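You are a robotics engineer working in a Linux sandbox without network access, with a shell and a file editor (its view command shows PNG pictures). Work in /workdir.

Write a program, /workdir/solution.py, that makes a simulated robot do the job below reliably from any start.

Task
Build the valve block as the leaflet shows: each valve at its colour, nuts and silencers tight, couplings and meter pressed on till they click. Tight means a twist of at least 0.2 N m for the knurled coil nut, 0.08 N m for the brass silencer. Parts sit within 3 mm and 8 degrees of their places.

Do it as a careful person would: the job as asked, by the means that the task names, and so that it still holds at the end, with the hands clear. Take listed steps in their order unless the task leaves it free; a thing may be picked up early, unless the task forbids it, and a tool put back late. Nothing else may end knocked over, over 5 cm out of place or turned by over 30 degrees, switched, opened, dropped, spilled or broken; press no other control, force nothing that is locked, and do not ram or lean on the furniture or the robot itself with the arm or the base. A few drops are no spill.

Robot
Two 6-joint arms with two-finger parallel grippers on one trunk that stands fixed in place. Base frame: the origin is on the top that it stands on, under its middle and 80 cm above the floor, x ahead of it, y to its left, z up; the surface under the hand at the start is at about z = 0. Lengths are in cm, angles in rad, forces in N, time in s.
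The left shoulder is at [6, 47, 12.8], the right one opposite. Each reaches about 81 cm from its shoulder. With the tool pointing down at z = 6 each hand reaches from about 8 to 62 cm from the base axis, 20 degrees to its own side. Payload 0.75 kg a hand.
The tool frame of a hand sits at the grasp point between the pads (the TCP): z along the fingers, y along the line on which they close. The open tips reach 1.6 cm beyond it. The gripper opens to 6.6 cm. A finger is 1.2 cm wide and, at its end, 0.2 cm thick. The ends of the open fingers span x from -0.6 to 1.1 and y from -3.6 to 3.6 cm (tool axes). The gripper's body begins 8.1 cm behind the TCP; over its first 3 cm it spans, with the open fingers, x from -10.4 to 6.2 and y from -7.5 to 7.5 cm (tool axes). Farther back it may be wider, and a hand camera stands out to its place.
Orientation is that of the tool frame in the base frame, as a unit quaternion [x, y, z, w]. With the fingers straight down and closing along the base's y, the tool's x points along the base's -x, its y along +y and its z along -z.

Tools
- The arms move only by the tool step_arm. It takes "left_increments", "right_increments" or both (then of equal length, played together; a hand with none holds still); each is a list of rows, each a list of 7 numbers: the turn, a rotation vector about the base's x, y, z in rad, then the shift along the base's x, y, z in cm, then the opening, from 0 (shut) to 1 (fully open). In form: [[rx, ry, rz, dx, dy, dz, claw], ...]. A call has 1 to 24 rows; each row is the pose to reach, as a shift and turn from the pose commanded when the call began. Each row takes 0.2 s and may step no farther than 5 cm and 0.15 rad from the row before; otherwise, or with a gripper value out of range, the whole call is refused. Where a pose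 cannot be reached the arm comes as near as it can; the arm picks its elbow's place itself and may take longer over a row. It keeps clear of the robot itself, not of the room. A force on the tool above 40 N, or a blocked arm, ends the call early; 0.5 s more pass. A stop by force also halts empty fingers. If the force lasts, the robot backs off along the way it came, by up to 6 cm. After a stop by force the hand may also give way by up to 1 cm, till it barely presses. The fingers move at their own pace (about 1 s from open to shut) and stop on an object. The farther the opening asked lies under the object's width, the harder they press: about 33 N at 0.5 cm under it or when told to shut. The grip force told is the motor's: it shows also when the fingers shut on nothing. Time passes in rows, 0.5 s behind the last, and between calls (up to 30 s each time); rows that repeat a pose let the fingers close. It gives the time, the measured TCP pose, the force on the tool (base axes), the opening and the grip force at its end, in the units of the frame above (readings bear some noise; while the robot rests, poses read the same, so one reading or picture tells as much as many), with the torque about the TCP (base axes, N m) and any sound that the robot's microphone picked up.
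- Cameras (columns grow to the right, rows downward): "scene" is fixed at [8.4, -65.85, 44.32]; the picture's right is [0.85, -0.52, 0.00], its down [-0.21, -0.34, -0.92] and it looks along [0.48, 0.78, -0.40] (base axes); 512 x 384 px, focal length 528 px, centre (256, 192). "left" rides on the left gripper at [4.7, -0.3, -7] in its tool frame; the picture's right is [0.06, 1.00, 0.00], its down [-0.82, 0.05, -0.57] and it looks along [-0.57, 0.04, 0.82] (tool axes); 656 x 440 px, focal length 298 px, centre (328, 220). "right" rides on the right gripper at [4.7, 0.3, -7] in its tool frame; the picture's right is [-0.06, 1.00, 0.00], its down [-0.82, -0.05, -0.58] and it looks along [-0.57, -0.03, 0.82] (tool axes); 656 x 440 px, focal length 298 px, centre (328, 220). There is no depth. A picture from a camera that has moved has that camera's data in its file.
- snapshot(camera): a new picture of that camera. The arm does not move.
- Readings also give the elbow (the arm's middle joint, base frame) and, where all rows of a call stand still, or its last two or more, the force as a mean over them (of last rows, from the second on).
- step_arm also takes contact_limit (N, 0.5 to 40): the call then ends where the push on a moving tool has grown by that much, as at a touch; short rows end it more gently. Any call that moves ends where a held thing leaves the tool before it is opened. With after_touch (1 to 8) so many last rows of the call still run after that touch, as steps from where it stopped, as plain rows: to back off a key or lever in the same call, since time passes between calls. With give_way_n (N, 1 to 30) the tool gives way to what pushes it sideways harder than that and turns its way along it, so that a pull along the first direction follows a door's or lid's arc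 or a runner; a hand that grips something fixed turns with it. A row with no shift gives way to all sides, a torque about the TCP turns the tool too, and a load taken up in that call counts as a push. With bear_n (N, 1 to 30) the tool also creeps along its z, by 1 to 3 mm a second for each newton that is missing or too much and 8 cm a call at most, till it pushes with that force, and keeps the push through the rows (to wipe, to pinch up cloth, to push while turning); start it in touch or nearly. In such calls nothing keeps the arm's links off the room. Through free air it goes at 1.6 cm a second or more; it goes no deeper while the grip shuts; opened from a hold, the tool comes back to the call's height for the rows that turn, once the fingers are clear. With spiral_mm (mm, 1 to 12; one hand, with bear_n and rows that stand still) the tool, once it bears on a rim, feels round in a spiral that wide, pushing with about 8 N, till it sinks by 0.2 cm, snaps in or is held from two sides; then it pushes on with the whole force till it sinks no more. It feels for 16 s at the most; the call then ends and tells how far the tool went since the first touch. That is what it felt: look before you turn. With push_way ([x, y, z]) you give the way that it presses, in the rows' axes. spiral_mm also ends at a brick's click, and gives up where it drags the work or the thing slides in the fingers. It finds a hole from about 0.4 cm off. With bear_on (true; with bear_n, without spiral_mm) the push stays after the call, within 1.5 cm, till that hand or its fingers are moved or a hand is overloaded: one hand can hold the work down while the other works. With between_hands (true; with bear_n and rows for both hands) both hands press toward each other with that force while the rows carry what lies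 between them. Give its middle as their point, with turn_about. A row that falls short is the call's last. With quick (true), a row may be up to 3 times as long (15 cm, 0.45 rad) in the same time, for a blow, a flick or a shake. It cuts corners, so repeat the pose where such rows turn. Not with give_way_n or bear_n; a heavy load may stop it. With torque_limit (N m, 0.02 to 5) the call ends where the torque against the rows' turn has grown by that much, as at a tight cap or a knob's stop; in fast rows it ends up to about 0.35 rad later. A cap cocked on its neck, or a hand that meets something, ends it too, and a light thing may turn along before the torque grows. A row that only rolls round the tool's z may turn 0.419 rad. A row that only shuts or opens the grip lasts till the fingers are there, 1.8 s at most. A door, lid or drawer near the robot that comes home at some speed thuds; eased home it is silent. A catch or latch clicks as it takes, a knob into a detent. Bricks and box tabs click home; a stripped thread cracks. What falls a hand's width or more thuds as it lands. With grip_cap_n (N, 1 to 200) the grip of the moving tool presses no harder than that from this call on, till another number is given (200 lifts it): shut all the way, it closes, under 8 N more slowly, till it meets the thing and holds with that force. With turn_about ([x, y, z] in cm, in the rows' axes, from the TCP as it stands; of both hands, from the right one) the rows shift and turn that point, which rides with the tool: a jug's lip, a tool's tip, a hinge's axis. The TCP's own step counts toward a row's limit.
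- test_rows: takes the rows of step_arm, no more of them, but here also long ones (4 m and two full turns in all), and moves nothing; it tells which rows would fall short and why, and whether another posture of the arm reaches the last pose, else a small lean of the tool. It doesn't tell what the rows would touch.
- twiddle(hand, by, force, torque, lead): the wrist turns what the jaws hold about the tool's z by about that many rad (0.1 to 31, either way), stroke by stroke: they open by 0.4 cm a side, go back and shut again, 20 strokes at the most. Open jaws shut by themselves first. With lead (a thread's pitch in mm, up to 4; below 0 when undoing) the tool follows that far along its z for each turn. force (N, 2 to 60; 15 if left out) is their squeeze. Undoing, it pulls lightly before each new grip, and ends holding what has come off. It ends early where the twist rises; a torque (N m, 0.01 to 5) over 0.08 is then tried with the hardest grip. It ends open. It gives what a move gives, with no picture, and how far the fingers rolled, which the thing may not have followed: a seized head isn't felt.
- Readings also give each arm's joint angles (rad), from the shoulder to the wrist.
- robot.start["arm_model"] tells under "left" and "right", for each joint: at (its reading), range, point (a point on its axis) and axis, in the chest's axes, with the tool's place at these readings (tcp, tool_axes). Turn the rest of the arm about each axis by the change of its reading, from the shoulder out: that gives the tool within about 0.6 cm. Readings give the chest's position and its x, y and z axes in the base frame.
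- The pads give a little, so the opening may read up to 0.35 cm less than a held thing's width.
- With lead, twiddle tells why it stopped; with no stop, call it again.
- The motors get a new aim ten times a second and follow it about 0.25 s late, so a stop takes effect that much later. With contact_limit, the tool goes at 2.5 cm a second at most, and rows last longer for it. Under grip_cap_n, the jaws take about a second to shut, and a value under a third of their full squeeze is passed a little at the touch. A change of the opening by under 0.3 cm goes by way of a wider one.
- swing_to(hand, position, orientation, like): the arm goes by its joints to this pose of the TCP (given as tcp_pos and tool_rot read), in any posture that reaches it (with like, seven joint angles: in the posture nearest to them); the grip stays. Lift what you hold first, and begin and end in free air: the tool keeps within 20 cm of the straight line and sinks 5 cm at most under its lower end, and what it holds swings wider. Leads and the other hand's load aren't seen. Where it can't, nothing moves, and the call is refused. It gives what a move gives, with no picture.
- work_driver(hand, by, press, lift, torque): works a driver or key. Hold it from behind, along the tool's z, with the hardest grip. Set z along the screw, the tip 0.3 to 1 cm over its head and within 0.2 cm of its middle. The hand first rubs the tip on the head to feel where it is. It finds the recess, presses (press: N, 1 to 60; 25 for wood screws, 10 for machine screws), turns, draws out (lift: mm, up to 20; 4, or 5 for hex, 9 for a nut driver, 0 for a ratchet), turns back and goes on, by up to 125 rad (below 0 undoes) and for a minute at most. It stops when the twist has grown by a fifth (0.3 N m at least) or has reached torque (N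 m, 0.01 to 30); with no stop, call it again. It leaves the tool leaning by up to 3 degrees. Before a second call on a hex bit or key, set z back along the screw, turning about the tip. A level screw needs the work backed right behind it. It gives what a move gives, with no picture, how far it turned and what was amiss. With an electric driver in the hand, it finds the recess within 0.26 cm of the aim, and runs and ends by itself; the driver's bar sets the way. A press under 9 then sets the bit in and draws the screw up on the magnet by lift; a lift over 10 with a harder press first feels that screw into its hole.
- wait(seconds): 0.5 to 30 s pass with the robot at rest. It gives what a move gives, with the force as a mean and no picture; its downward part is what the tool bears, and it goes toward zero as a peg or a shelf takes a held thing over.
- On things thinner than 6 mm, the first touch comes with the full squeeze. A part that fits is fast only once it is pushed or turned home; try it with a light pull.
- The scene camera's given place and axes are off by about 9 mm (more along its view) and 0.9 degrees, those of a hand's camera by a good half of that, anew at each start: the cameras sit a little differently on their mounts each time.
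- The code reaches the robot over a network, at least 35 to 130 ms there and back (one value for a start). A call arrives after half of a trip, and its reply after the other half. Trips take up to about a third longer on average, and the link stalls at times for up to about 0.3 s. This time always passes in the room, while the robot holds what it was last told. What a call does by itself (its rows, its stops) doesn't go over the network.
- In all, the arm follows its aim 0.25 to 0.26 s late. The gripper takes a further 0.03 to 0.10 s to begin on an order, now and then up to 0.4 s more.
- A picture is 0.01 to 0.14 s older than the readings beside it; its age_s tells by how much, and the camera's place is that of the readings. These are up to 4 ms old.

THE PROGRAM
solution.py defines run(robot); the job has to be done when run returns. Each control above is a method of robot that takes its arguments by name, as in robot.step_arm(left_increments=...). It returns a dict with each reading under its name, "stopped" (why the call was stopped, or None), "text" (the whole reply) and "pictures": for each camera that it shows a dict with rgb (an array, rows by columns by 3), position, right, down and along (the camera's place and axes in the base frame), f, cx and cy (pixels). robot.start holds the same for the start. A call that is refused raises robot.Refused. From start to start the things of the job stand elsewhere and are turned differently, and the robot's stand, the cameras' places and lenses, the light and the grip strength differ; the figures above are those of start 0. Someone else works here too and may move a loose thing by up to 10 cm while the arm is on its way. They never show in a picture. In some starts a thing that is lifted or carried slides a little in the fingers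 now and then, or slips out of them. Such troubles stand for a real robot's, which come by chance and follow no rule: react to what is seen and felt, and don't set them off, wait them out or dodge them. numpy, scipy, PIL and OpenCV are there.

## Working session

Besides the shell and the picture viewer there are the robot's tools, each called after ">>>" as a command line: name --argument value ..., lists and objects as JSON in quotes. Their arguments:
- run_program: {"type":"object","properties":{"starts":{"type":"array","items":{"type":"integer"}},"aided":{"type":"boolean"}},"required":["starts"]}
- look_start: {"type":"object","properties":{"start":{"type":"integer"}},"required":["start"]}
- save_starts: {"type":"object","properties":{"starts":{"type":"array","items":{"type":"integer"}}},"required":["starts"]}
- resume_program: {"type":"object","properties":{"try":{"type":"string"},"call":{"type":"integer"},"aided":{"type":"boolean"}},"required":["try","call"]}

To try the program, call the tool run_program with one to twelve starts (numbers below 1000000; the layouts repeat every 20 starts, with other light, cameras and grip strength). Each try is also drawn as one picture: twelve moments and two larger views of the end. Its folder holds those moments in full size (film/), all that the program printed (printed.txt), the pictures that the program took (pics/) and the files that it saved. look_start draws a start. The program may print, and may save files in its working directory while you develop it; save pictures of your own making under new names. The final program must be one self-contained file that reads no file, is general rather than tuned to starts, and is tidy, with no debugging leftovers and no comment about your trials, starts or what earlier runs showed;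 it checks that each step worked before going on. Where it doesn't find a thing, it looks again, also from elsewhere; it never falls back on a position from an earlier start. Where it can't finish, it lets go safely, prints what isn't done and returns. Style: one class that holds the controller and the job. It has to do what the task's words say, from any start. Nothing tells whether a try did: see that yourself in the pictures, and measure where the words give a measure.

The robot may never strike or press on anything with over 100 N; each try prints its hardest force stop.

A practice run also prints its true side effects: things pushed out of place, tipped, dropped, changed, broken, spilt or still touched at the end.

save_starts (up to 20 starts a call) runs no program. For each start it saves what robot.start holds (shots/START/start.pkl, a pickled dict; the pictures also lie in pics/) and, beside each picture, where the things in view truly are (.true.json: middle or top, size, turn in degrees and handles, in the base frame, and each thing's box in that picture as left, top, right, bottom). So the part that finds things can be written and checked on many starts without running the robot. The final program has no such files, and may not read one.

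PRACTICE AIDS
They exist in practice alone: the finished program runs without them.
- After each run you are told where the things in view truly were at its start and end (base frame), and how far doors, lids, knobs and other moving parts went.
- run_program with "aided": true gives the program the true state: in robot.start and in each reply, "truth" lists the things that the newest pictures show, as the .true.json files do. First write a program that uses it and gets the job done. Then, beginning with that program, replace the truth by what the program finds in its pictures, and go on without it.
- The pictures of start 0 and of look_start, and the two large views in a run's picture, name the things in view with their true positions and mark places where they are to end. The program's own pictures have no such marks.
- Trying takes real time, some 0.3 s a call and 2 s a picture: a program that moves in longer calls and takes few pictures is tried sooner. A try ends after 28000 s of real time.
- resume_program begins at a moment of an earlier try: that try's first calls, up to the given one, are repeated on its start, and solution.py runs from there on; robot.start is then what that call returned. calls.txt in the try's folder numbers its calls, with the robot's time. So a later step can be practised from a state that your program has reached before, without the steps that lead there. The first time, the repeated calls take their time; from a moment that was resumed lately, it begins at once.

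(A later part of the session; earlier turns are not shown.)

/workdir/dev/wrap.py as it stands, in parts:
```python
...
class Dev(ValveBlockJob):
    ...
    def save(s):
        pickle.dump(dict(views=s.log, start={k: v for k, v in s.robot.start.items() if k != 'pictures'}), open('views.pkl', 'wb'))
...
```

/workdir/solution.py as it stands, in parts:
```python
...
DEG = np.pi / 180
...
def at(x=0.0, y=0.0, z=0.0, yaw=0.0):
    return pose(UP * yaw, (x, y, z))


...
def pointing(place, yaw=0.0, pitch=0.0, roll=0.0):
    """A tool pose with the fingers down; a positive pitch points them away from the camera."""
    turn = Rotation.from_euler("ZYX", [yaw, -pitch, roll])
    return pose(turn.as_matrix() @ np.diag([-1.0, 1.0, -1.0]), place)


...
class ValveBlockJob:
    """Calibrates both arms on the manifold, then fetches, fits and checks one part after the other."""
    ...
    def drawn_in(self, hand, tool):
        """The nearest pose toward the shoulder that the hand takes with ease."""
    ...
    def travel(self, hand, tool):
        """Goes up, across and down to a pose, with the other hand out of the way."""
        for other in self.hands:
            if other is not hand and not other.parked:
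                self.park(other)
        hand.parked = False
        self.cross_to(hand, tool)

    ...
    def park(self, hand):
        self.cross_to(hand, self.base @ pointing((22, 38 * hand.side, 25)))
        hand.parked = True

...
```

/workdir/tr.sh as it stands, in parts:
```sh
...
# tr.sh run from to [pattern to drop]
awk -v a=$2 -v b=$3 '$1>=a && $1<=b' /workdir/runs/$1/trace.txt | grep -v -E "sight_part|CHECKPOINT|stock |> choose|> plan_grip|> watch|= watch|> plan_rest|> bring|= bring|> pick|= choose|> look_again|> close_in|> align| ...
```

```bash
cd /workdir; for d in runs/026_*; do echo -n "$d: "; awk '/ step r/ && / g [1-9][0-9]/{for(i=1;i<=NF;i++){if($i=="g"){g=$(i+1); s+=g; n++}; if($i=="Mz" && $(i+1)>m) m=$(i+1)}} END{printf "grip %.1f  maxMz %.2f\n", s/n, m}' $d/trace.txt; done; grep -h -o -E "\[[^]]*(hear|sound|snap|thud|click|crack)[^]]*\]" runs/026_*/trace.txt | sed -E 's/[0-9.]+//g' | sort | uniq -c | sort -rn | head; awk '$1>=240 && $1<=300' runs/026_start705/trace.txt | grep -v -E "sight_part|note|> close_in|> watch|= watch" | sed -E 's/ +/ /g; s/; the commanded.*//' | cut -c1-170 | head -110
```

```text
runs/026_start702: grip 21.0  maxMz 0.39
runs/026_start703: grip 29.0  maxMz 0.41
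runs/026_start704: grip 33.0  maxMz 0.37
runs/026_start705: grip 22.0  maxMz 0.27
runs/026_start707: grip 33.0  maxMz 0.50
runs/026_start711: grip 33.0  maxMz 0.53
runs/026_start712: grip 22.0  maxMz 0.36
runs/026_start713: grip 22.0  maxMz 0.45
runs/026_start714: grip 24.9  maxMz 0.34
runs/026_start717: grip 30.0  maxMz 0.39
runs/026_start718: grip 28.0  maxMz 0.37
runs/026_start719: grip 33.0  maxMz 0.46
     11 ['heard: snap']
 240 341.7 step l 3 {'torque_limit': 0.25} <-0.16 -6.07 7.52 y104 t0.8> F [-2.6, 4.6, -3.1] Mz 0.0 w 3.98 g 0.0 q6 2.88/2.85 
 240 341.7 > regrip left nut@(0, -6.0, 5.8) <0.00 -6.00 5.80 y0 t0.0> False
 241 342.7 step l 2 <-0.16 -6.20 7.42 y104 t0.4> F [7.4, -12.1, -0.4] Mz 0.02 w 3.98 g 0.1 q6 2.88/2.84 
 242 343.6 step l 2 <-0.00 -6.05 7.67 y104 t0.3> F [4.2, -9.2, -2.3] Mz -0.01 w 3.98 g 0.1 q6 2.87/2.83 
 244 344.8 step l 1 <-0.23 -6.14 7.69 y104 t0.4> F [3.7, -8.4, -0.3] Mz -0.03 w 2.5 g 21.5 q6 2.86/2.83 
 244 344.8 = close_in {kind=nut pose=<0.19 0.00 1.89 y104 t0.0> width=2.50} 
 244 344.8 > stroke left 0.20 2.85 0.24
 245 345.9 step l 24 {'torque_limit': 0.15000000000000002} <-0.18 -6.11 7.69 y90 t0.7> F [1.8, -4.1, 1.9] Mz -0.01 w 2.46 g 22.0 y-101.0 t0 foot 5.80 q6 2.61/2.61 stopped
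 245 345.9 > tighten left 0.20 2.85
 246 347.5 step l 5 <-0.17 -6.06 7.68 y87 t0.6> F [-2.9, 5.2, 0.2] Mz 0.24 w 2.46 g 21.6 y-102.0 t0 foot 5.80 q6 2.56/2.52 
 247 349.1 step l 5 <-0.15 -6.00 7.68 y81 t0.7> F [0.1, -1.0, 1.1] Mz 0.17 w 2.5 g 22.1 y-102.0 t0 foot 5.80 q6 2.46/2.43 
 248 350.6 step l 5 <-0.13 -6.00 7.68 y75 t0.9> F [-1.2, 3.5, 0.7] Mz 0.13 w 2.5 g 22.2 y-102.0 t0 foot 5.80 q6 2.36/2.34 
 249 352.1 step l 5 <-0.12 -6.03 7.69 y70 t0.9> F [-3.8, 5.2, 0.8] Mz 0.05 w 2.5 g 22.3 y-102.0 t0 foot 5.80 q6 2.26/2.25 
 250 353.7 step l 5 <-0.07 -5.99 7.70 y65 t1.0> F [4.2, -6.9, 3.6] Mz 0.05 w 2.46 g 22.0 y-102.0 t0 foot 5.80 q6 2.17/2.16 
 250 353.7 = tighten 0.17 
 250 353.7 = stroke 0.17 
 250 353.7 > wind_back left nut@(0, -6.0, 5.8) 5.80 False
 251 354.6 step l 1 <0.11 -5.86 7.70 y64 t1.1> F [3.2, -6.0, 2.1] Mz 0.0 w 4.06 g 0.0 q6 2.17/2.16 
 252 355.6 step l 2 {'torque_limit': 0.25} <0.01 -5.88 7.68 y103 t0.1> F [0.8, -1.2, 1.2] Mz 0.01 w 4.06 g 0.1 q6 2.86/2.85 
 252 355.6 > regrip left nut@(0, -6.0, 5.8) <0.00 -6.00 5.80 y0 t0.0> False
 254 356.8 step l 1 <-0.05 -5.95 7.69 y103 t0.3> F [3.0, -4.4, 3.3] Mz 0.01 w 2.5 g 21.6 q6 2.86/2.85 
 254 356.8 = close_in {kind=nut pose=<0.22 -0.00 1.89 y103 t0.0> width=2.50} 
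 254 356.8 > stroke left 0.20 2.85 0.24
 255 358.0 step l 24 {'torque_limit': 0.15000000000000002} <-0.01 -5.85 7.68 y89 t0.7> F [-1.9, 5.2, 0.2] Mz -0.04 w 2.46 g 21.8 y-102.0 t0 foot 5.80 q6 2.59/2.59 stopped
 255 358.0 > tighten left 0.20 2.85
 256 359.6 step l 5 <0.01 -5.89 7.67 y85 t0.9> F [-2.0, 3.4, -0.7] Mz 0.22 w 2.5 g 21.8 y-103.0 t0 foot 5.80 q6 2.54/2.50 
 257 361.1 step l 5 <0.03 -5.88 7.67 y80 t0.8> F [-2.3, 3.1, 0.1] Mz 0.15 w 2.5 g 21.7 y-103.0 t0 foot 5.80 q6 2.45/2.41 
 258 362.6 step l 5 <0.08 -5.76 7.69 y75 t1.0> F [-2.5, 4.6, 0.3] Mz 0.15 w 2.5 g 21.5 y-103.0 t0 foot 5.80 q6 2.34/2.32 
 259 364.2 step l 5 <0.09 -5.81 7.69 y69 t1.1> F [-2.8, 4.4, -0.2] Mz 0.08 w 2.5 g 22.1 y-103.0 t0 foot 5.80 q6 2.25/2.23 
 260 365.7 step l 5 <0.11 -5.81 7.69 y64 t1.1> F [-1.7, 3.6, 0.7] Mz 0.07 w 2.46 g 22.2 y-103.0 t0 foot 5.80 q6 2.16/2.14 
 261 367.3 step l 5 <0.15 -5.73 7.71 y60 t1.1> F [-1.8, 3.8, 0.0] Mz 0.21 w 2.46 g 22.2 y-103.0 t0 foot 5.80 q6 2.08/2.05 
 262 368.8 step l 5 <0.18 -5.73 7.71 y55 t1.3> F [-3.0, 4.5, 0.7] Mz 0.19 w 2.46 g 22.1 y-104.0 t0 foot 5.80 q6 1.99/1.96 
 263 370.4 step l 5 <0.27 -5.67 7.69 y50 t1.4> F [-1.0, 2.1, -1.1] Mz 0.17 w 2.5 g 21.4 y-104.0 t0 foot 5.80 q6 1.90/1.87 
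 264 371.9 step l 5 <0.36 -5.65 7.70 y44 t1.4> F [0.5, 1.5, -0.2] Mz 0.11 w 2.5 g 22.0 y-104.0 t0 foot 5.80 q6 1.80/1.78 
 264 371.9 = tighten 0.16 
 264 371.9 = stroke 0.16 
 264 371.9 > wind_back left nut@(0, -6.0, 5.8) 5.80 False
 265 372.9 step l 1 <-0.18 -5.93 7.71 y43 t1.9> F [-1.6, 2.8, -0.6] Mz 0.01 w 4.02 g 0.0 q6 1.78/1.78 
 266 374.0 step l 3 {'torque_limit': 0.25} <-0.15 -6.06 7.62 y103 t0.3> F [1.7, -4.3, 1.4] Mz 0.02 w 4.02 g 0.0 q6 2.85/2.85 
 266 374.0 > regrip left nut@(0, -6.0, 5.8) <0.00 -6.00 5.80 y0 t0.0> False
 267 375.0 step l 2 <-0.01 -5.88 7.66 y104 t0.5> F [4.1, -8.1, -0.6] Mz -0.01 w 4.02 g 0.1 q6 2.86/2.85 
 269 376.0 step l 2 <-0.33 -6.18 7.81 y103 t0.2> F [1.5, -0.5, -5.0] Mz -0.04 w 4.02 g 0.1 q6 2.86/2.85 
 271 377.2 step l 1 <-0.25 -6.21 7.83 y103 t0.3> F [4.4, -6.9, 0.2] Mz 0.03 w 2.5 g 22.5 q6 2.86/2.85 
 271 377.2 = close_in {kind=nut pose=<0.09 0.00 2.03 y103 t0.0> width=2.50} 
 271 377.2 > stroke left 0.20 2.85 0.24
 272 378.5 step l 24 {'torque_limit': 0.15000000000000002} <-0.31 -6.30 7.86 y85 t0.5> F [-2.8, 5.8, 0.3] Mz -0.03 w 2.46 g 22.1 y-104.0 t0 foot 5.80 q6 2.55/2.55 stopped
 272 378.5 > tighten left 0.20 2.85
 273 380.0 step l 5 <-0.32 -6.34 7.87 y82 t0.7> F [-1.2, 2.8, 0.5] Mz 0.18 w 2.46 g 22.2 y-105.0 t0 foot 5.80 q6 2.49/2.46 
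 274 381.6 step l 5 <-0.38 -6.44 7.84 y76 t0.8> F [-1.3, 0.9, 0.0] Mz 0.04 w 2.46 g 22.3 y-105.0 t0 foot 5.80 q6 2.38/2.37 
 275 383.1 step l 5 <-0.44 -6.50 7.86 y71 t1.0> F [1.9, -4.6, 1.6] Mz 0.15 w 2.42 g 21.8 y-105.0 t0 foot 5.80 q6 2.30/2.28 
 276 384.6 step l 5 <-0.51 -6.58 7.87 y66 t1.3> F [3.3, -8.2, 4.1] Mz 0.18 w 2.38 g 22.2 y-105.0 t0 foot 5.80 q6 2.21/2.19 
 277 386.2 step l 5 <-0.62 -6.63 7.87 y60 t1.4> F [-3.9, 4.6, -0.2] Mz 0.07 w 2.34 g 22.1 y-105.0 t0 foot 5.80 q6 2.11/2.10 
 278 387.8 step l 5 <-0.66 -6.62 7.87 y57 t1.3> F [-4.4, 2.2, 0.9] Mz 0.34 w 2.34 g 22.0 y-107.0 t0 foot 5.80 q6 2.05/2.01 
 279 389.3 step l 5 <-0.81 -6.60 7.88 y50 t1.5> F [1.1, -8.2, 4.2] Mz 0.09 w 2.22 g 22.0 y-109.0 t0 foot 5.80 q6 1.93/1.92 
 280 390.9 step l 5 <-0.91 -6.64 7.86 y45 t1.5> F [-3.9, 0.9, -0.2] Mz 0.15 w 2.15 g 21.8 y-109.0 t0 foot 5.80 q6 1.85/1.83 
 281 392.4 step l 5 <-1.00 -6.67 7.88 y40 t1.6> F [-3.7, 2.0, 0.8] Mz 0.34 w 2.11 g 22.0 y-109.0 t0 foot 5.80 q6 1.77/1.74 
 281 392.4 = tighten 0.21 
 281 392.4 = stroke 0.21 
 281 392.4 > wind_back left nut@(0, -6.0, 5.8) 5.80 False
 282 393.4 step l 1 <0.83 -5.44 7.86 y40 t1.3> F [-2.5, 6.3, -1.2] Mz -0.01 w 3.98 g 0.0 q6 1.74/1.74 
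 283 394.5 step l 3 {'torque_limit': 0.25} <0.99 -5.45 7.86 y103 t0.3> F [-0.9, 2.3, 0.1] Mz 0.01 w 3.98 g 0.0 q6 2.85/2.85 
 283 394.5 > regrip left nut@(0, -6.0, 5.8) <0.00 -6.00 5.80 y0 t0.0> False
 284 395.5 step l 2 <0.18 -5.79 7.81 y103 t0.4> F [-0.5, 4.4, 1.1] Mz -0.04 w 4.02 g 0.7 q6 2.88/2.87 
 285 396.4 step l 2 <0.16 -5.77 7.70 y103 t0.5> F [-3.7, 8.8, -0.9] Mz -0.02 w 4.02 g 1.1 q6 2.87/2.87 
 286 397.4 step l 2 <0.16 -5.81 7.67 y103 t0.4> F [-0.9, 7.3, -0.4] Mz -0.03 w 4.02 g 0.8 q6 2.87/2.87 
 287 398.3 step l 2 <0.12 -5.85 7.68 y103 t0.3> F [5.0, -4.9, -0.7] Mz 0.0 w 4.06 g 1.9 q6 2.88/2.86 
 288 398.3 ! close_in Setback("it isn't between the fingers")
 288 398.3 ! regrip Setback("it isn't between the fingers")
 288 398.3 ! wind_back Setback("it isn't between the fingers")
 288 398.3 ! screw_home Setback("it isn't between the fingers")
 288 398.3 PRINT nut: it isn't between the fingers
 288 398.3 > let_go nut@(0, -6.0, 5.8) True
 288 398.3 > release left
 289 399.9 step l 3 <-0.59 -6.21 7.70 y103 t0.5> F [5.2, -8.4, -0.2] Mz -0.02 w 5.54 g 0.2 q6 2.88/2.86 
 290 402.1 step l 8 <-0.59 -6.28 13.13 y102 t0.7> F [-0.5, -0.2, -3.5] Mz 0.0 w 5.54 g 0.1 q6 2.88/2.87 
 290 402.1 > return_to nut@(0, -6.0, 5.8)
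 291 406.0 step l 17 <0.11 -6.08 11.16 y-0 t2.1> F [3.5, -6.8, 2.6] Mz 0.02 w 4.06 g 0.1 q6 1.06/1.07 
 293 408.5 step l 2 <0.19 -5.98 9.97 y-0 t0.7> F [4.1, -10.3, 1.6] Mz 0.01 w 4.06 g 0.0 q6 1.00/1.01 
 293 408.5 > inspect left nut@(0, -6.0, 5.8)
 294 408.5 = inspect <0.00 -6.00 5.83 y-0 t0.0> 
 294 408.5 = return_to (left, <0.00 -6.00 5.83 y-0 t0.0>) [1.6s]
 294 408.5 > regrip left nut@(0, -6.0, 5.8) <0.00 -6.00 5.83 y-0 t0.0>
 295 409.8 step l 3 <0.05 -5.84 7.63 y0 t0.3> F [6.3, -11.9, 0.4] Mz 0.01 w 4.06 g 0.2 q6 1.01/1.01 
 296 410.9 step l 2 <0.04 -5.84 7.65 y0 t0.3> F [2.3, -4.7, -3.4] Mz -0.02 w 4.06 g 0.1 q6 1.01/1.01 
 297 411.9 step l 2 <-0.03 -5.88 7.68 y0 t0.4> F [0.5, -1.6, -4.3] Mz 0.0 w 4.06 g 0.0 q6 1.01/1.01 
 298 412.8 step l 2 <0.08 -5.96 7.94 y-0 t0.1> F [0.3, 1.0, -3.9] Mz 0.05 w 4.06 g 0.1 q6 1.00/1.01 
 300 414.1 step l 1 <0.08 -6.04 7.96 y-0 t0.2> F [1.6, -4.1, -0.4] Mz -0.01 w 2.42 g 21.5 q6 1.00/1.01 
 300 414.1 = close_in {kind=nut pose=<0.05 0.00 2.13 y-0 t0.0> width=2.42} 
 300 414.1 > screw_home left nut@(0, -6.0, 5.8)
 300 414.1 > stroke left 0.20 2.85 0.24
```

```bash
cd /workdir; cat runs/023_start709/printed.txt | head -30; wc -l runs/023_start709/calls.txt; ls runs/023_start709 runs/023_start709/film; cat tools/pc.py; cat src/g_stock.py
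```

```text
gasket fitted
gasket: it isn't between the fingers
gasket fitted
gasket fitted
blue valve: it slipped out of the fingers
blue valve fitted
red valve fitted
yellow valve fitted
coil fitted
coil fitted
coil: it slipped out of the fingers
coil: it isn't in sight
coil: it isn't in sight
coil: it isn't in sight
coil: it isn't in sight
coil: it isn't in sight
coil: it isn't in sight
coil: it isn't in sight
coil: it isn't in sight
coil: it isn't in sight
Not done: coil, nut, nut, nut, coupling, coupling, coupling, silencer, silencer, meter
909 runs/023_start709/calls.txt
runs/023_start709:
calls.txt
film
film.png
pics
printed.txt
solution.py

runs/023_start709/film:
00_0s.png
01_36s.png
02_83s.png
03_139s.png
04_194s.png
05_276s.png
06_378s.png
07_524s.png
08_681s.png
09_845s.png
10_990s.png
11_1157s.png
"montage of a plain try's pictures between two calls: pc.py RUN from to [cols] [scale] [crop] [step]"
import sys,glob,numpy as np,cv2
from PIL import Image
run=sys.argv[1]; a,b=map(int,sys.argv[2:4]); cols=int(sys.argv[4]) if len(sys.argv)>4 else 4; sc=float(sys.argv[5]) if len(sys.argv)>5 else .5
crop=tuple(map(int,sys.argv[6].split(','))) if len(sys.argv)>6 and sys.argv[6]!='-' else None; step=int(sys.argv[7]) if len(sys.argv)>7 else 1
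d=f'/workdir/runs/{run}'
calls=[(int(l.split()[0]),l.split()[1]) for l in open(d+'/calls.txt') if 'snapshot' in l]
files=sorted((f for f in glob.glob(d+'/pics/*.png') if int(f.split('/')[-1].split('_')[0])>0),key=lambda f:int(f.split('/')[-1].split('_')[0]))
F=[(c,f) for c,f in zip(calls[::-1],files[::-1]) if a<=c[0]<=b][::-1][::step]
T=[]
for (n,t),f in F:
    im=np.array(Image.open(f).convert('RGB'))
    if crop: im=im[crop[1]:crop[3],crop[0]:crop[2]]
    im=cv2.resize((255*(im/255.)**.75).astype(np.uint8),None,fx=sc,fy=sc,interpolation=cv2.INTER_AREA if sc<1 else cv2.INTER_CUBIC)
    cv2.putText(im,f'{n} {t}s {f.split("_")[-1][0]}',(3,13),0,.45,(255,255,0),1); T.append(im)
while len(T)%cols: T.append(T[0]*0)
Image.fromarray(np.vstack([np.hstack(T[i:i+cols]) for i in range(0,len(T),cols)])).save('/tmp/a.png'); print(len(F))

    # ------------------------------------------------------------ the loose parts

    def levels_at(self, point, overhang=1.0):
        """The heights on which a part at this place may rest."""
        levels, on_bench = [], apply(inv(self.base @ self.bench), point)
        for surface in (BLOCK, RACK, MAT, BOARD, TABLE):
            distance = outside(surface, point if surface is BLOCK else on_bench)
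            if distance < overhang:
                levels.append(surface[4])
            if distance < -1.9:
                return levels

    def middle_of(self, part):
        return apply(self.base @ part.place, part.kind.middle)

    def is_taken(self, point, parts):
        return any(norm((self.middle_of(part) - point)[:2]) < 0.5 + part.kind.width / 2 for part in parts)

    def sight_part(self, view, kind, near, radius, others=(), thorough=True):
        """The best fit of a kind within a radius of a place, or None."""
        fits = [identify(view, kind, spot, self.levels_at(spot), thorough)
                for spot in spots([view], kind, self.scene, near, [2 * radius + 6] * 2)
                if norm((spot - near)[:2]) < radius and not self.is_taken(spot, others)]
        return max(fits, key=MERIT, default=None)

    def part_from(self, kind, found):
        """A loose part from its fit. One that is nearly upright is taken to stand, unless it may lean on an edge."""
        frame = found.pose
        if kind is COIL or kind is GASKET:
            frame = max(frame, frame @ pose((np.pi, 0, 0), 2 * kind.middle), key=lambda either: either[2, 2])
        middle = apply(frame, kind.middle)
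        on_edge = len(self.levels_at(middle, max(1.0, 1.4 * kind.width - 1.9))) > 1
        stands = tilt_of(frame) < (7 if on_edge else 19) * DEG
        if stands:
            frame = at(*middle[:2], found.level, 0 if kind is METER else yaw_of(frame))
        return SimpleNamespace(kind=kind, place=inv(self.base) @ frame, level=found.level, stands=stands,
                               merit=found.merit)

    def clear_views(self, views, spot):
        """The views that show a spot whole, the nearest first."""
        bodies = [shape.planes for shape in self.scene if shape.planes is not None]
        views = [view for view in views if len(in_sight(view, spot + ring(1.7, 0, corners=8))) == 8
                 and not any(behind(planes, view.camera[:3, 3], spot[None])[0] for planes in bodies)]
        return sorted(views, key=lambda view: norm(view.camera[:3, 3] - spot) ** 2 / (view.camera[2, 3] - spot[2]))

    def missing(self, kind):
        return sum(seat.kind is kind for seat in self.seats) - sum(part.kind is kind for part in self.loose)

    def take_stock(self, views):
        """Lists the loose parts that the views show."""
        for view in views:
            self.frame_view(view)
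        self.loose = []
        kinds = {seat.kind.name: seat.kind for seat in self.seats}.values()
        area = apply(self.base, (35, 0, 0)), (58, 112)
        candidates = [(kind, spot, self.clear_views(views, spot)) for kind in kinds
                      for spot in spots(views, kind, self.scene, *area)
                      if outside(BOARD, apply(inv(self.base @ self.bench), spot)) < 5 or abs(spot[1]) < 40
                      if not self.is_taken(spot, [other for other in self.ruled_out if other.kind is kind])]
        for rank, thorough, least in ((0, False, 0.6), (0, True, 0.52), (1, True, 0.52), (2, True, 0.35)):
            fits = [(kind, self.sight_part(view, kind, spot, 1.8, thorough=thorough))
                    for kind, spot, clear in candidates if self.missing(kind) and not self.is_taken(spot, self.loose)
                    for view in (clear[rank:rank + 1] if least > 0.5 else clear[:rank + 1])]
            parts = [self.part_from(kind, found) for kind, found in fits if found and found.merit > least]
            for part in sorted(parts, key=lambda part: -part.merit):
                if self.missing(part.kind) and not self.is_taken(self.middle_of(part), self.loose):
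                    self.loose.append(part)

    def search(self, kind):
        """Looks over the bench, and then from other places, till no part of a kind is missing."""
        views = []
        for stations in SURVEYS:
            for hand in sorted(self.hands, key=lambda hand: hand.parked):
                hand.opening = FULL_OPENING
                views += self.survey(hand, stations)
            for view in views[::-1]:
                self.frame_view(view)
                if self.follow_manifold(view, search=True):
                    break
            self.take_stock(views)
            if not self.missing(kind):
                return

    def choose(self, seat):
        """The handiest of the loose parts for a seat that a hand can get at."""
        if self.missing(seat.kind):
            self.search(seat.kind)
        shoulders = [apply(self.base, hand.arm.points[1]) for hand in self.hands_for(seat)]
        parts = [part for part in self.loose if part.kind is seat.kind]
        parts.sort(key=lambda part: (part.level != BLOCK[4], norm(shoulders - self.middle_of(part), axis=1).min()))
        for part in parts:
            with suppress(Setback):
                self.plan_grip(part, seat)
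                return part
        self.loose = []
        raise Setback("no hand can get at it" if parts else "it isn't in sight")

    def look_again(self, hand, part):
        """Fixes a part's pose from close by, or from above if it has been moved."""
        others = [other for other in self.loose if other is not part]
        middle, view = self.middle_of(part), self.look(hand)
        found = self.sight_part(view, part.kind, middle, 2.8, others)
        same = recognise(view, part.kind, self.base @ part.place, part.level)
        if same and not (found and found.merit > same.merit + 0.08 * part.merit):
            found = same
        for yaw in (0, -60):
            if not found or found.merit < 0.34:
                hand.opening = FULL_OPENING
                found = self.sight_part(self.view_of(hand, middle, yaw, 10, 0, 26), part.kind, middle, 13, others)
        if not found or found.merit < 0.34:
            self.ruled_out.append(part)
            self.loose = others
            raise Setback("it is no longer where it was seen")
        vars(part).update(vars(self.part_from(part.kind, found)))

    # ------------------------------------------------------------ planning

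    def obstacles(self, near, without=None):
        """The manifold and the loose parts round a place, as one solid."""
        model = self.scene + [shape for part in self.loose if part is not without
                              for shape in placed(part.kind.model, self.base @ part.place)]
        return solid([shape for shape in model if shape is model[0] or norm((shape.points.mean(0) - near)[:2]) < 17])

    def neighbours(self, seat):
        """What stands on the manifold round a seat, as one solid."""
        return solid([shape for shape in self.scene[1:] if norm((shape.points.mean(0) - seat.place)[:2]) > 2])

    def ground(self, margin=0.0, part=None):
        """The mat, the board and the table as one solid, widened by a margin. They end short of a part below them."""
        boxes = []
        for surface in np.array([MAT, BOARD, TABLE]):
            overlap = 0
            if part and part.level < surface[4]:
                overlap = part.kind.width / 2 - outside(surface, apply(inv(self.bench) @ part.place, part.kind.middle))
            boxes.append(box(*surface + np.array([-1, 1, -1, 1, 0]) * (margin - max(0, overlap)), -9))
        return solid(placed(boxes, self.base @ self.bench))

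    def strain(self, hand, tool):
        """A cost that grows toward the end of the arm's reach, toward the trunk and with an unusual yaw of the hand."""
        distance, wrist = stretch(hand.arm, inv(self.base) @ tool), apply(inv(self.base) @ tool, WRIST)
        if distance >= REACH:
            return np.inf
        cramp = max(0, min(6 - wrist[0], 20 - hand.side * wrist[1]))
        return 0.15 * max(0, distance - 55) + 0.7 * cramp + 0.25 * abs(wrapped(heading_of(tool) + 0.3 * hand.side))

    @staticmethod
    def crowding(room):
        """A cost for the room that is left beside the hand."""
        return 4 * max(0, 0.9 - room) ** 2 if room > -0.1 else np.inf

    @staticmethod
    def grip_on(kind, spin=0.0, pitch=0.0):
        """The tool's pose in the axes of a part that it holds. A threaded part is held on the wrist's axis."""
        ahead = 0.08 if kind.torque else 0.3
        return pointing(UP * (kind.tips + TIPS - PADS), spin, pitch) @ at(-ahead, 0, -PADS)

    def hands_for(self, seat):
        """The hands that reach a seat."""
        tool = inv(self.base) @ at(*seat.place[:2], seat.peg + 0.6) @ self.grip_on(seat.kind)
        near, far = sorted(self.hands, key=lambda hand: stretch(hand.arm, tool))
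        return [near, far] if stretch(far.arm, tool) < max(EASY_REACH, stretch(near.arm, tool) + 0.3) else [near]

    def plan_seating(self, hand, seat, grip):
        """The cost of putting a part on its seat with this grip, and the part's pose there."""
        around, spin = self.neighbours(seat), heading_of(grip)
        best = np.inf, None
        for yaw in [0] if seat.kind.keyed else np.array([0, 30, -30, 60, -60, 90, -90]) * DEG - spin:
            goal = at(*seat.place, yaw)
            tool, hover = goal @ grip, at(*seat.place[:2], seat.peg + 0.4, yaw) @ grip
            cost = 0.5 * abs(wrapped(yaw + spin))
            if cost < best[0] and self.reaches(hand, hover, tool):
                room = gap(gripper(seat.kind.width + 1), raised(tool, max(0, 0.9 - seat.kind.tips)), around)
                cost += self.crowding(room + (-0.6 if seat.kind is METER else 0.3))
                best = min(best, (cost, goal), key=FIRST)
        return best

    def plan_short_stroke(self, hand, seat):
        """The roll of the wrist from which a short stroke at a silencer's hexagon has the most room."""
        around, shape = self.neighbours(seat), gripper(seat.kind.width + 1.4)
        heading = heading_of(self.tool(hand)) + self.rolled(hand)

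        def room(start):
            return min(gap(shape, at(*seat.place) @ self.grip_on(seat.kind, heading - roll) @ TO_HEXAGON, around)
                       for roll in np.linspace(start, start + SHORT_STROKE, 7))

        return max(np.arange(-STROKE, STROKE - SHORT_STROKE, 0.1), key=room)

    def plan_grip(self, part, seat):
        """The best hand and grip for a loose part, and whether that grip takes it straight to its seat."""
        kind, frame, able = part.kind, self.base @ part.place, self.hands_for(seat)
        level_spin = 0 if part.stands else np.arctan2(frame[2, 1], frame[2, 0])
        spins = np.arange(0, 360, 15) * DEG + level_spin if kind.round else np.arange(4) * np.pi / 2
        options = []
        for spin, pitch in product(spins, np.arange(-150, 151, 10)):
            grip = self.grip_on(kind, spin, pitch * DEG)
            tool, lengthwise = frame @ grip, not kind.round and abs(np.sin(spin)) > 0.5
            if tool[2, 2] > -np.cos(48 * DEG) or abs(tool[2, 1]) > np.sin(26 * DEG):
                continue
            for hand in self.hands:
                direct = part.stands and pitch == 0 and not lengthwise and any(hand is other for other in able)
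                cost = self.strain(hand, tool @ at(z=-STANDOFF)) + self.strain(hand, tool) + 2 * abs(tool[2, 1])
                cost += (0 if direct else 3) + 0.04 * abs(pitch) + 0.6 * (pitch < 0) + 3 * lengthwise
                way = twist(self.tool(hand), tool)
                cost += 0.6 if hand.parked or norm(way[3:]) > 10 else min(0.6, norm(way[:3]))
                for miss in (twist(self.base @ other, tool) for other in self.failed_grips):
                    cost += 1.5 * (norm(miss[3:]) < 2 and norm(miss[:3]) < 28 * DEG)
                options.append(SimpleNamespace(cost=cost, hand=hand, grip=grip, direct=direct,
                                               width=kind.width + 1.1 * lengthwise))
        around, ground, ledges = self.obstacles(frame[:3, 3], part), self.ground(0, part), self.ground(0.7, part)
        best, seatings = SimpleNamespace(cost=np.inf), {}
        for plan in sorted(options, key=lambda option: option.cost):
            if plan.cost >= best.cost:
                break
            plan.opening = min(plan.width + 2, FULL_OPENING)
            shape = gripper(plan.opening)
            too_deep = max(0, 0.05 - gap(shape, frame @ plan.grip, ground))
            plan.grip = plan.grip @ at(z=-too_deep)
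            tool = frame @ plan.grip
            if too_deep > 0.45 or gap(shape, tool, ground) < -0.05:
                continue
            plan.room = gap(shape, tool, around)
            plan.cost += self.crowding(plan.room) + 2 * too_deep
            plan.cost += 2 * (-0.05 - gap(shape, tool, ledges)).clip(0)
            if plan.cost >= best.cost or not self.reaches(plan.hand, tool, tool @ at(z=-STANDOFF)):
                continue
            if plan.direct:
                key = (plan.hand.name, kind.keyed and plan.grip.tobytes())
                if key not in seatings:
                    seatings[key] = self.plan_seating(plan.hand, seat, plan.grip)[0]
                plan.direct = seatings[key] < np.inf
                plan.cost += min(seatings[key], 3)
            if plan.cost < best.cost:
                best = plan
        if best.cost == np.inf:
            raise Setback("no hand can get at it")
        return best

    def free_spots(self, kind, margin):
        """Places on the mat, or else on the table, where a part can be put down, each with a cost."""
        x, y = np.mgrid[-19:14:0.5, -28:28.1:1.5].reshape(2, -1)
        on_bench = np.c_[x, y, np.where(x < BOARD[0], TABLE[4], MAT[4])]
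        points = apply(self.base @ self.bench, on_bench)
        edge = np.where(x < BOARD[0], outside(BOARD, on_bench) - 2.5, -outside(MAT, on_bench))
        block = np.minimum(outside(BLOCK, points), outside(RACK, on_bench)) - kind.width / 2
        others = np.min([np.full(len(x), 9.0),
                         *(norm((points - self.middle_of(part))[:, :2], axis=1) - part.kind.width / 2
                           for part in self.loose + self.ruled_out)], 0) - kind.width / 2
        lack = sum((want + margin - room).clip(0) for want, room in ((2, edge), (1.2, block), (3, others)))
        tried = sum(norm((points - self.middle_of(rest))[:, :2], axis=1) < 2.5 for rest in self.rests)
        costs = 2 * (x < BOARD[0]) + 0.7 * lack + 1.5 * tried
        usable = (edge > 1.3) & (block > 0.8) & (others > 1.2) & (apply(inv(self.base), points)[:, 0] > 14)
        return points[usable], costs[usable]

    def plan_rest(self, hand, seat):
        """The pose in which to put the held part down: upright if that can be, and in reach for its seat."""
        kind, held, taker = hand.held.kind, hand.held.pose, self.hands_for(seat)[0]
        lean = np.arctan2(-held[0, 2], -held[2, 2])
        pitches = {np.clip(lean, low * DEG, high * DEG) for low, high in ((-36, 53), (-30, 47), (-20, 35), (-8, 20))}
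        stances = [(pitch, 2 * abs(lean - pitch) / kind.steady)
                   for pitch in pitches if abs(lean - pitch) <= kind.steady]
        stances += [(pitch, 12) for pitch in lean + np.array([-1, 1]) * np.pi / 2 if -38 * DEG < pitch < 54 * DEG]
        points, costs = self.free_spots(kind, 0 if abs(lean) < 45 * DEG else 1.2)
        for other, height in ((taker, 9), (hand, 7)):
            reaches = norm(apply(inv(self.base), points) + UP * (height - WRIST[2]) - other.arm.points[1], axis=1)
            costs = costs + 0.08 * (reaches - 50).clip(0) + 1.5 * (reaches - EASY_REACH).clip(0)
        spread = [index for rank, index in enumerate(np.argsort(costs)[:240]) if rank < 6 or rank % 8 == 0]
        options = []
        for (pitch, effort), yaw in product(stances, np.arange(-180, 180, 15) * DEG):
            turn = pointing((0, 0, 0), yaw, pitch) @ held
            turn = at(*-turn[:2, 3], -foot_of(kind, turn)) @ turn
            for index in spread:
                frame = at(*points[index]) @ turn
                cost = costs[index] + effort + self.strain(hand, raised(frame @ inv(held), 4))
                options.append((cost + 2 * kind.keyed * abs(yaw_of(frame)), frame))
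        ground, shape, best = self.ground(), gripper(round(hand.held.width + 1.6, 1)), (np.inf, None)
        for cost, frame in sorted(options, key=FIRST):
            if cost >= best[0]:
                break
            drop = foot_of(kind, frame) - self.lowest(hand, frame @ inv(held))
            tool = raised(frame @ inv(held), min(drop, 0.7))
            if gap(shape, tool, ground) > -0.2 and self.reaches(hand, tool, raised(tool, 4)):
                around = self.obstacles(frame[:3, 3])
                cost += self.crowding(min(gap(shape, tool, around), gap(kind.solid, frame, around) + 0.2))
                if not kind.round:
                    next_grip = at(*frame[:2, 3], foot_of(kind, frame), yaw_of(frame)) @ self.grip_on(kind)
                    cost += min(5, self.crowding(gap(gripper(kind.width + 2), next_grip, around) - 0.3))
                best = min(best, (cost, frame), key=FIRST)
        if best[1] is None:
            raise Setback("there is no free spot for it")
        return best[1]
```

```bash
cd /workdir; awk '{print $1,$2,$4}' runs/023_start709/calls.txt | awk '$3=="snapshot"{printf "%s:%s ", $1,$2}' | tail -c 2600; echo; python - <<'E'
from PIL import Image
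import glob
fs=sorted(glob.glob('/workdir/runs/023_start709/film/*.png'))
ims=[Image.open(f).convert('RGB') for f in (fs[0],fs[-3],fs[-2],fs[-1])]
w,h=ims[0].size; print(w,h)
M=Image.new('RGB',(2*w,2*h))
for i,im in enumerate(ims): M.paste(im,((i%2)*w,(i//2)*h))
M.save('/tmp/a.png')
E
```

```text
 350:460.4 356:466.2 360:472.2 364:475.2 367:477.8 369:480.6 371:482.8 373:486.1 375:487.7 378:491.5 380:494.8 386:501.3 390:507.8 399:523.9 402:531.3 405:538.7 413:551.7 419:563.1 421:564.0 423:567.3 425:569.0 427:570.4 429:572.2 431:573.7 433:575.1 436:579.3 438:580.9 440:582.4 442:584.2 444:585.6 446:587.0 448:594.6 450:597.2 452:598.8 454:600.9 456:602.9 458:604.5 460:606.1 463:610.8 465:613.4 467:614.8 469:616.9 471:618.7 473:620.2 475:621.9 477:629.9 479:631.5 481:632.9 483:634.8 485:636.0 487:637.5 490:641.5 492:642.9 494:644.4 496:646.2 498:647.6 500:649.1 502:658.4 504:661.1 506:662.7 508:664.8 510:666.7 512:668.4 514:670.0 517:674.6 519:677.2 521:678.7 523:680.8 525:682.6 527:684.0 529:685.7 531:696.4 533:698.0 535:699.7 537:701.5 539:703.0 541:704.4 544:708.4 546:710.0 548:711.5 550:713.3 552:714.8 554:716.2 556:723.7 558:726.4 560:728.0 562:730.0 564:731.9 566:733.5 568:735.1 571:739.8 573:742.5 575:743.9 577:746.1 579:748.0 581:749.4 583:751.1 585:761.8 587:763.2 589:764.7 591:766.6 593:768.0 595:769.4 598:773.5 600:775.2 602:776.6 604:778.5 606:779.9 608:781.4 610:792.3 612:794.9 614:796.7 616:798.7 618:800.6 620:802.3 622:804.0 625:808.6 627:811.2 629:812.7 631:814.7 633:816.6 635:818.0 637:819.6 639:827.8 641:829.6 643:831.1 645:832.9 647:834.3 649:835.8 652:839.8 654:841.5 656:842.9 658:844.8 660:846.2 662:847.6 664:856.1 666:858.8 668:860.5 670:862.5 672:864.4 674:866.0 676:867.7 679:872.3 681:875.0 683:876.4 685:878.5 687:880.3 689:881.8 691:883.5 693:891.1 695:892.8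 697:894.2 699:896.2 701:897.6 703:899.0 706:903.0 708:904.6 710:906.1 712:907.9 714:909.3 716:910.8 718:917.0 720:919.6 722:921.2 724:923.3 726:925.2 728:926.9 730:928.5 733:933.1 735:935.8 737:937.2 739:939.5 741:941.3 743:942.8 745:944.4 747:953.5 749:954.9 751:956.4 753:958.2 755:959.7 757:961.1 760:965.1 762:966.7 764:968.4 766:970.2 768:971.7 770:973.1 772:982.4 774:985.0 776:986.5 778:988.5 780:990.4 782:992.0 784:993.7 787:998.3 789:1001.0 791:1002.6 793:1004.7 795:1006.6 797:1008.0 799:1009.7 801:1019.7 803:1021.3 805:1022.8 807:1024.6 809:1026.2 811:1027.7 814:1031.7 816:1033.4 818:1034.8 820:1036.7 822:1038.2 824:1039.6 826:1050.6 828:1053.4 830:1055.2 832:1057.2 834:1059.1 836:1060.7 838:1062.3 841:1067.0 843:1069.8 845:1071.5 847:1073.5 849:1075.4 851:1076.8 853:1078.4 855:1089.2 857:1090.6 859:1092.1 861:1093.9 863:1095.5 864:1095.6 866:1097.0 869:1101.0 871:1102.7 873:1104.1 875:1106.0 877:1107.5 879:1108.9 881:1119.1 883:1121.7 885:1123.4 887:1125.4 889:1127.2 891:1128.9 893:1130.5 896:1135.1 898:1137.8 900:1139.2 902:1141.3 904:1143.1 906:1144.6 908:1146.2 
640 400
```

View /workdir/runs/023_start709/film.png

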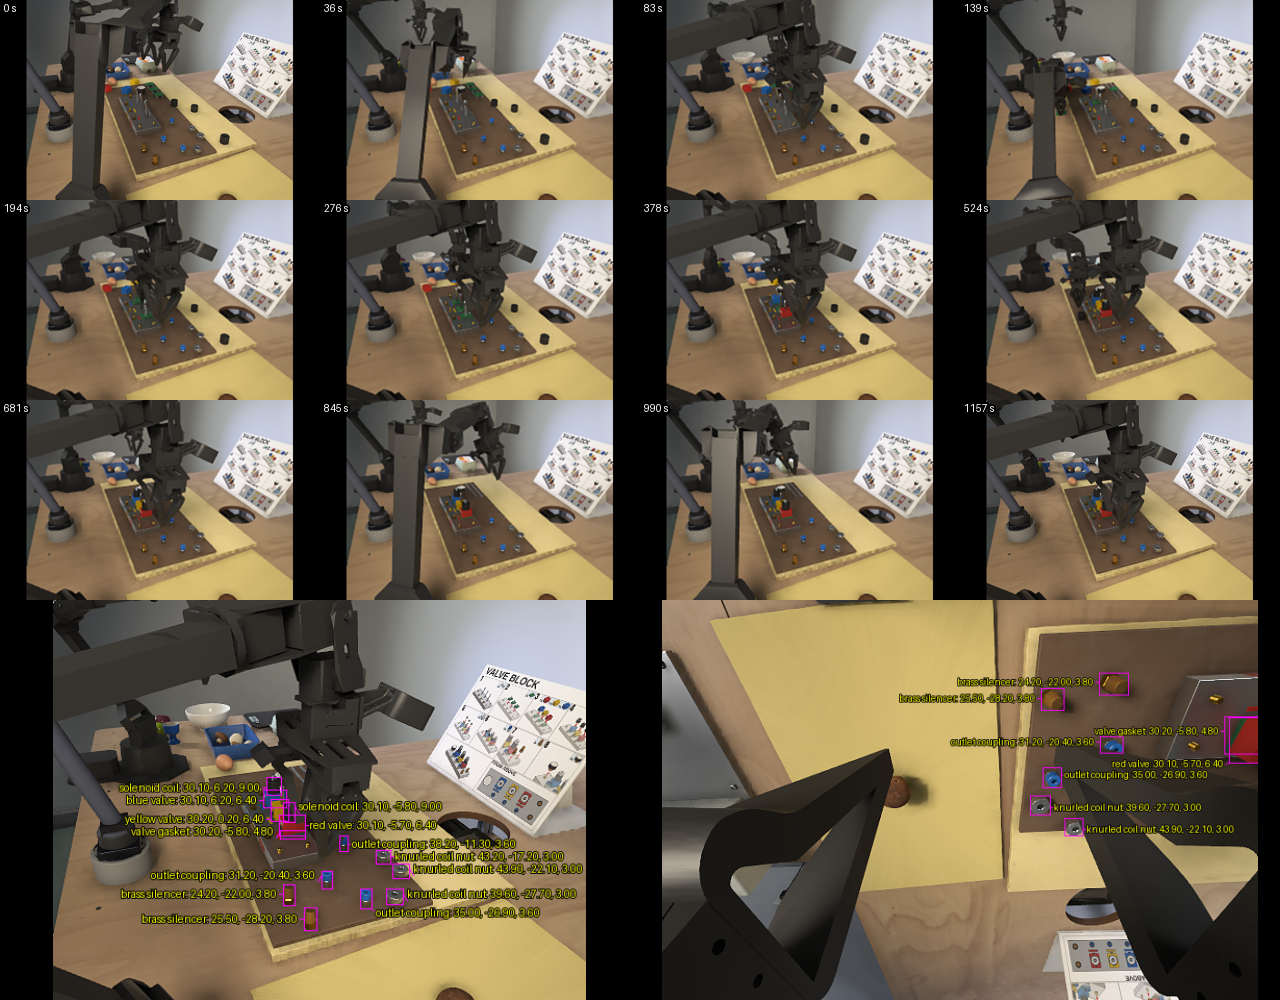

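```bash
cd /workdir; sed -n 400,424p runs/023_start709/calls.txt | tr '\n' ';'; python tools/pc.py 023_start709 399 444 4 0.5
```

```text
400 527.9 s step_arm;401 531.2 s step_arm;402 531.3 s snapshot;403 535.0 s step_arm;404 538.6 s step_arm;405 538.7 s snapshot;406 542.9 s step_arm;407 546.2 s step_arm;408 547.4 s step_arm;409 548.4 s step_arm;410 549.3 s step_arm;411 550.7 s step_arm;412 551.7 s step_arm;413 551.7 s snapshot;414 552.9 s step_arm;415 554.7 s step_arm;416 556.9 s step_arm;417 560.0 s step_arm;418 563.0 s step_arm;419 563.1 s snapshot;420 564.0 s step_arm;421 564.0 s snapshot;422 567.3 s step_arm;423 567.3 s snapshot;424 568.9 s step_arm;17
```

View /tmp/a.png

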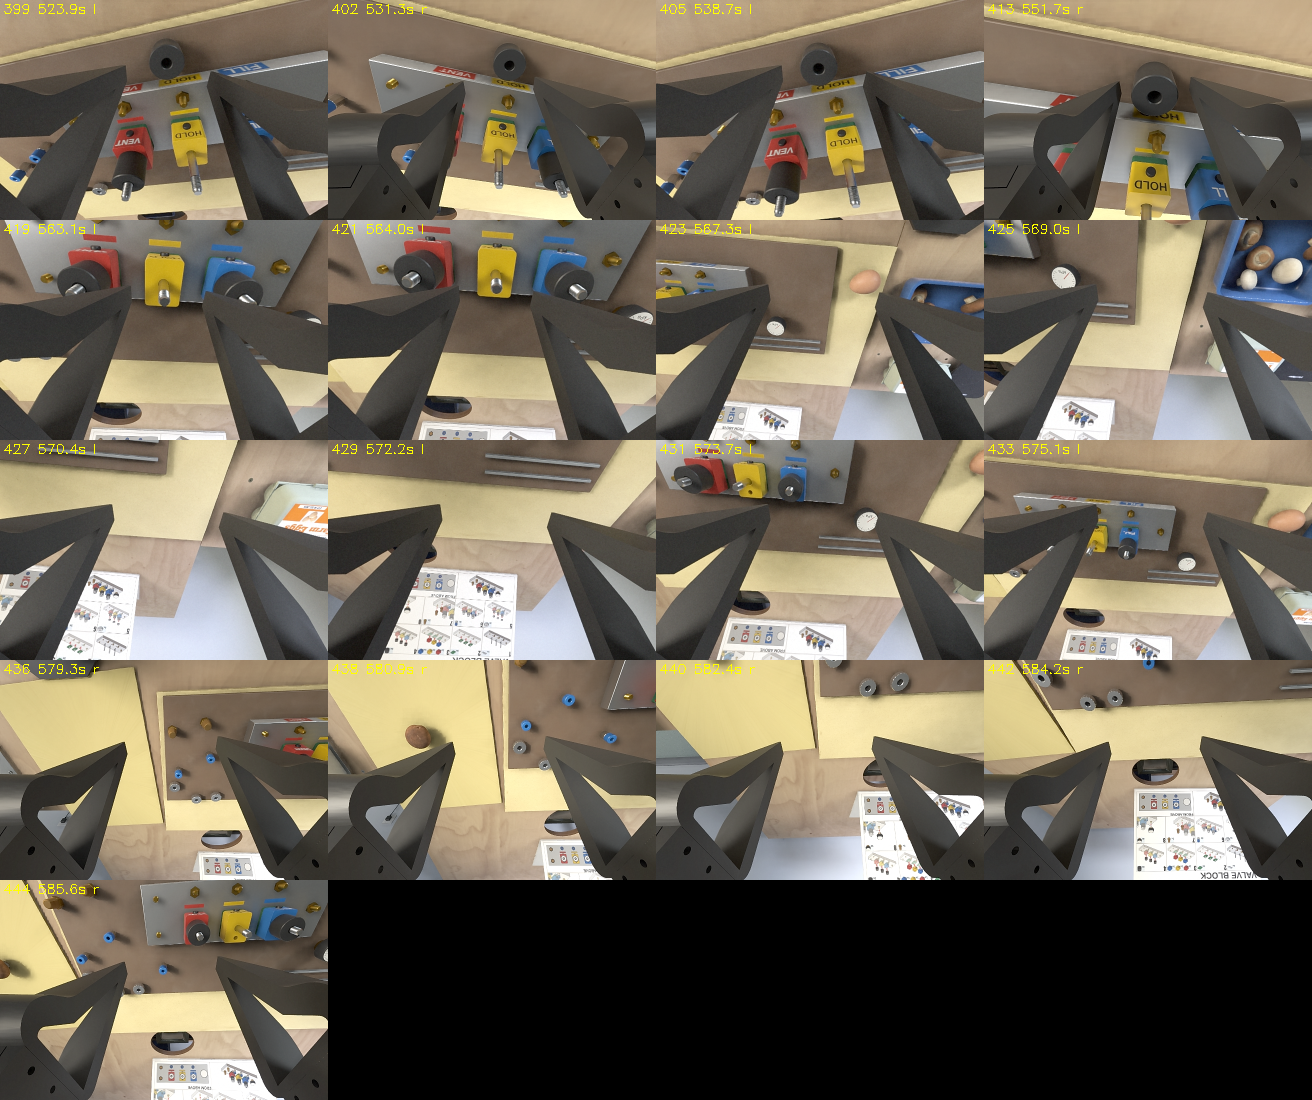

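```bash
cd /workdir; cat src/*.py > /tmp/probe.py; cat >> /tmp/probe.py <<'E'


def run(robot):
    def tell(tag, r):
        print(tag, [(t['centre'], t['tilt']) for t in r.get('truth') or [] if 'solenoid' in t['name']])
    tell('start', robot.start)
    for k in range(3):
        tell('scene', robot.snapshot(camera='scene'))
    for c in ('left', 'right'):
        tell(c, robot.snapshot(camera=c))
    r = robot.wait(seconds=0.5)
    r['pictures'] = {c: robot.snapshot(camera=c)['pictures'][c] for c in ('left', 'right')}
    start = dict(r); start['arm_model'] = robot.start['arm_model']
    class P:
        Refused = robot.Refused
        def __getattr__(p, n): return getattr(robot, n)
    p = P(); p.start = {**robot.start, **start}
    s = ValveBlockJob(p); s.base = at(0, 0, -4.5)
    for hand in s.hands[::-1]:
        for x, y, yaw, pitch in ((18, 6, 0, -25), (16, 20, 0, -30), (12, 30, 0, -30), (20, 50, 60, 20), (40, 40, 30, 35), (44, 10, 0, 40)):
            try:
                s.travel(hand, s.drawn_in(hand, s.base @ pointing((x, y * hand.side, 27), yaw * hand.side * DEG, pitch * DEG)))
                tell((hand.name, x, y, yaw, pitch), robot.snapshot(camera=hand.name))
            except Exception as e:
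                print(hand.name, x, y, e)
    for hand in s.hands: s.park(hand)
    tell('scene', robot.snapshot(camera='scene'))
E
cp /tmp/probe.py solution.py; sed -n 1,70p src/c_arm.py | grep -n -A14 "def arm_of"
```

```text
10:def arm_of(start, name):
11-    """The joint axes of an arm, from the robot's own description."""
12-    model = start["arm_model"][name]
13-    chest = pose(Rotation.from_matrix(np.transpose(start["chest axes"])).as_matrix(), start["chest position"])
14-    axes = np.array(model["axis"], float)[JOINTS] @ chest[:3, :3].T
15-    tool = pose(Rotation.from_matrix(np.transpose(model["tool_axes"])).as_matrix(), model["tcp"])
16-    return SimpleNamespace(home=np.array(model["at"])[JOINTS], limits=np.array(model["range"])[JOINTS],
17-                           axes=axes / norm(axes, axis=1)[:, None], tool=chest @ tool,
18-                           points=apply(chest, np.array(model["point"])[JOINTS]))
19-
20-
21-def forward(arm, angles):
22-    """The tool's pose and the twist of the tool for each radian of each joint."""
23-    frame, axes, points = np.eye(4), [], []
24-    for axis, point, angle in zip(arm.axes, arm.points, angles - arm.home):
```

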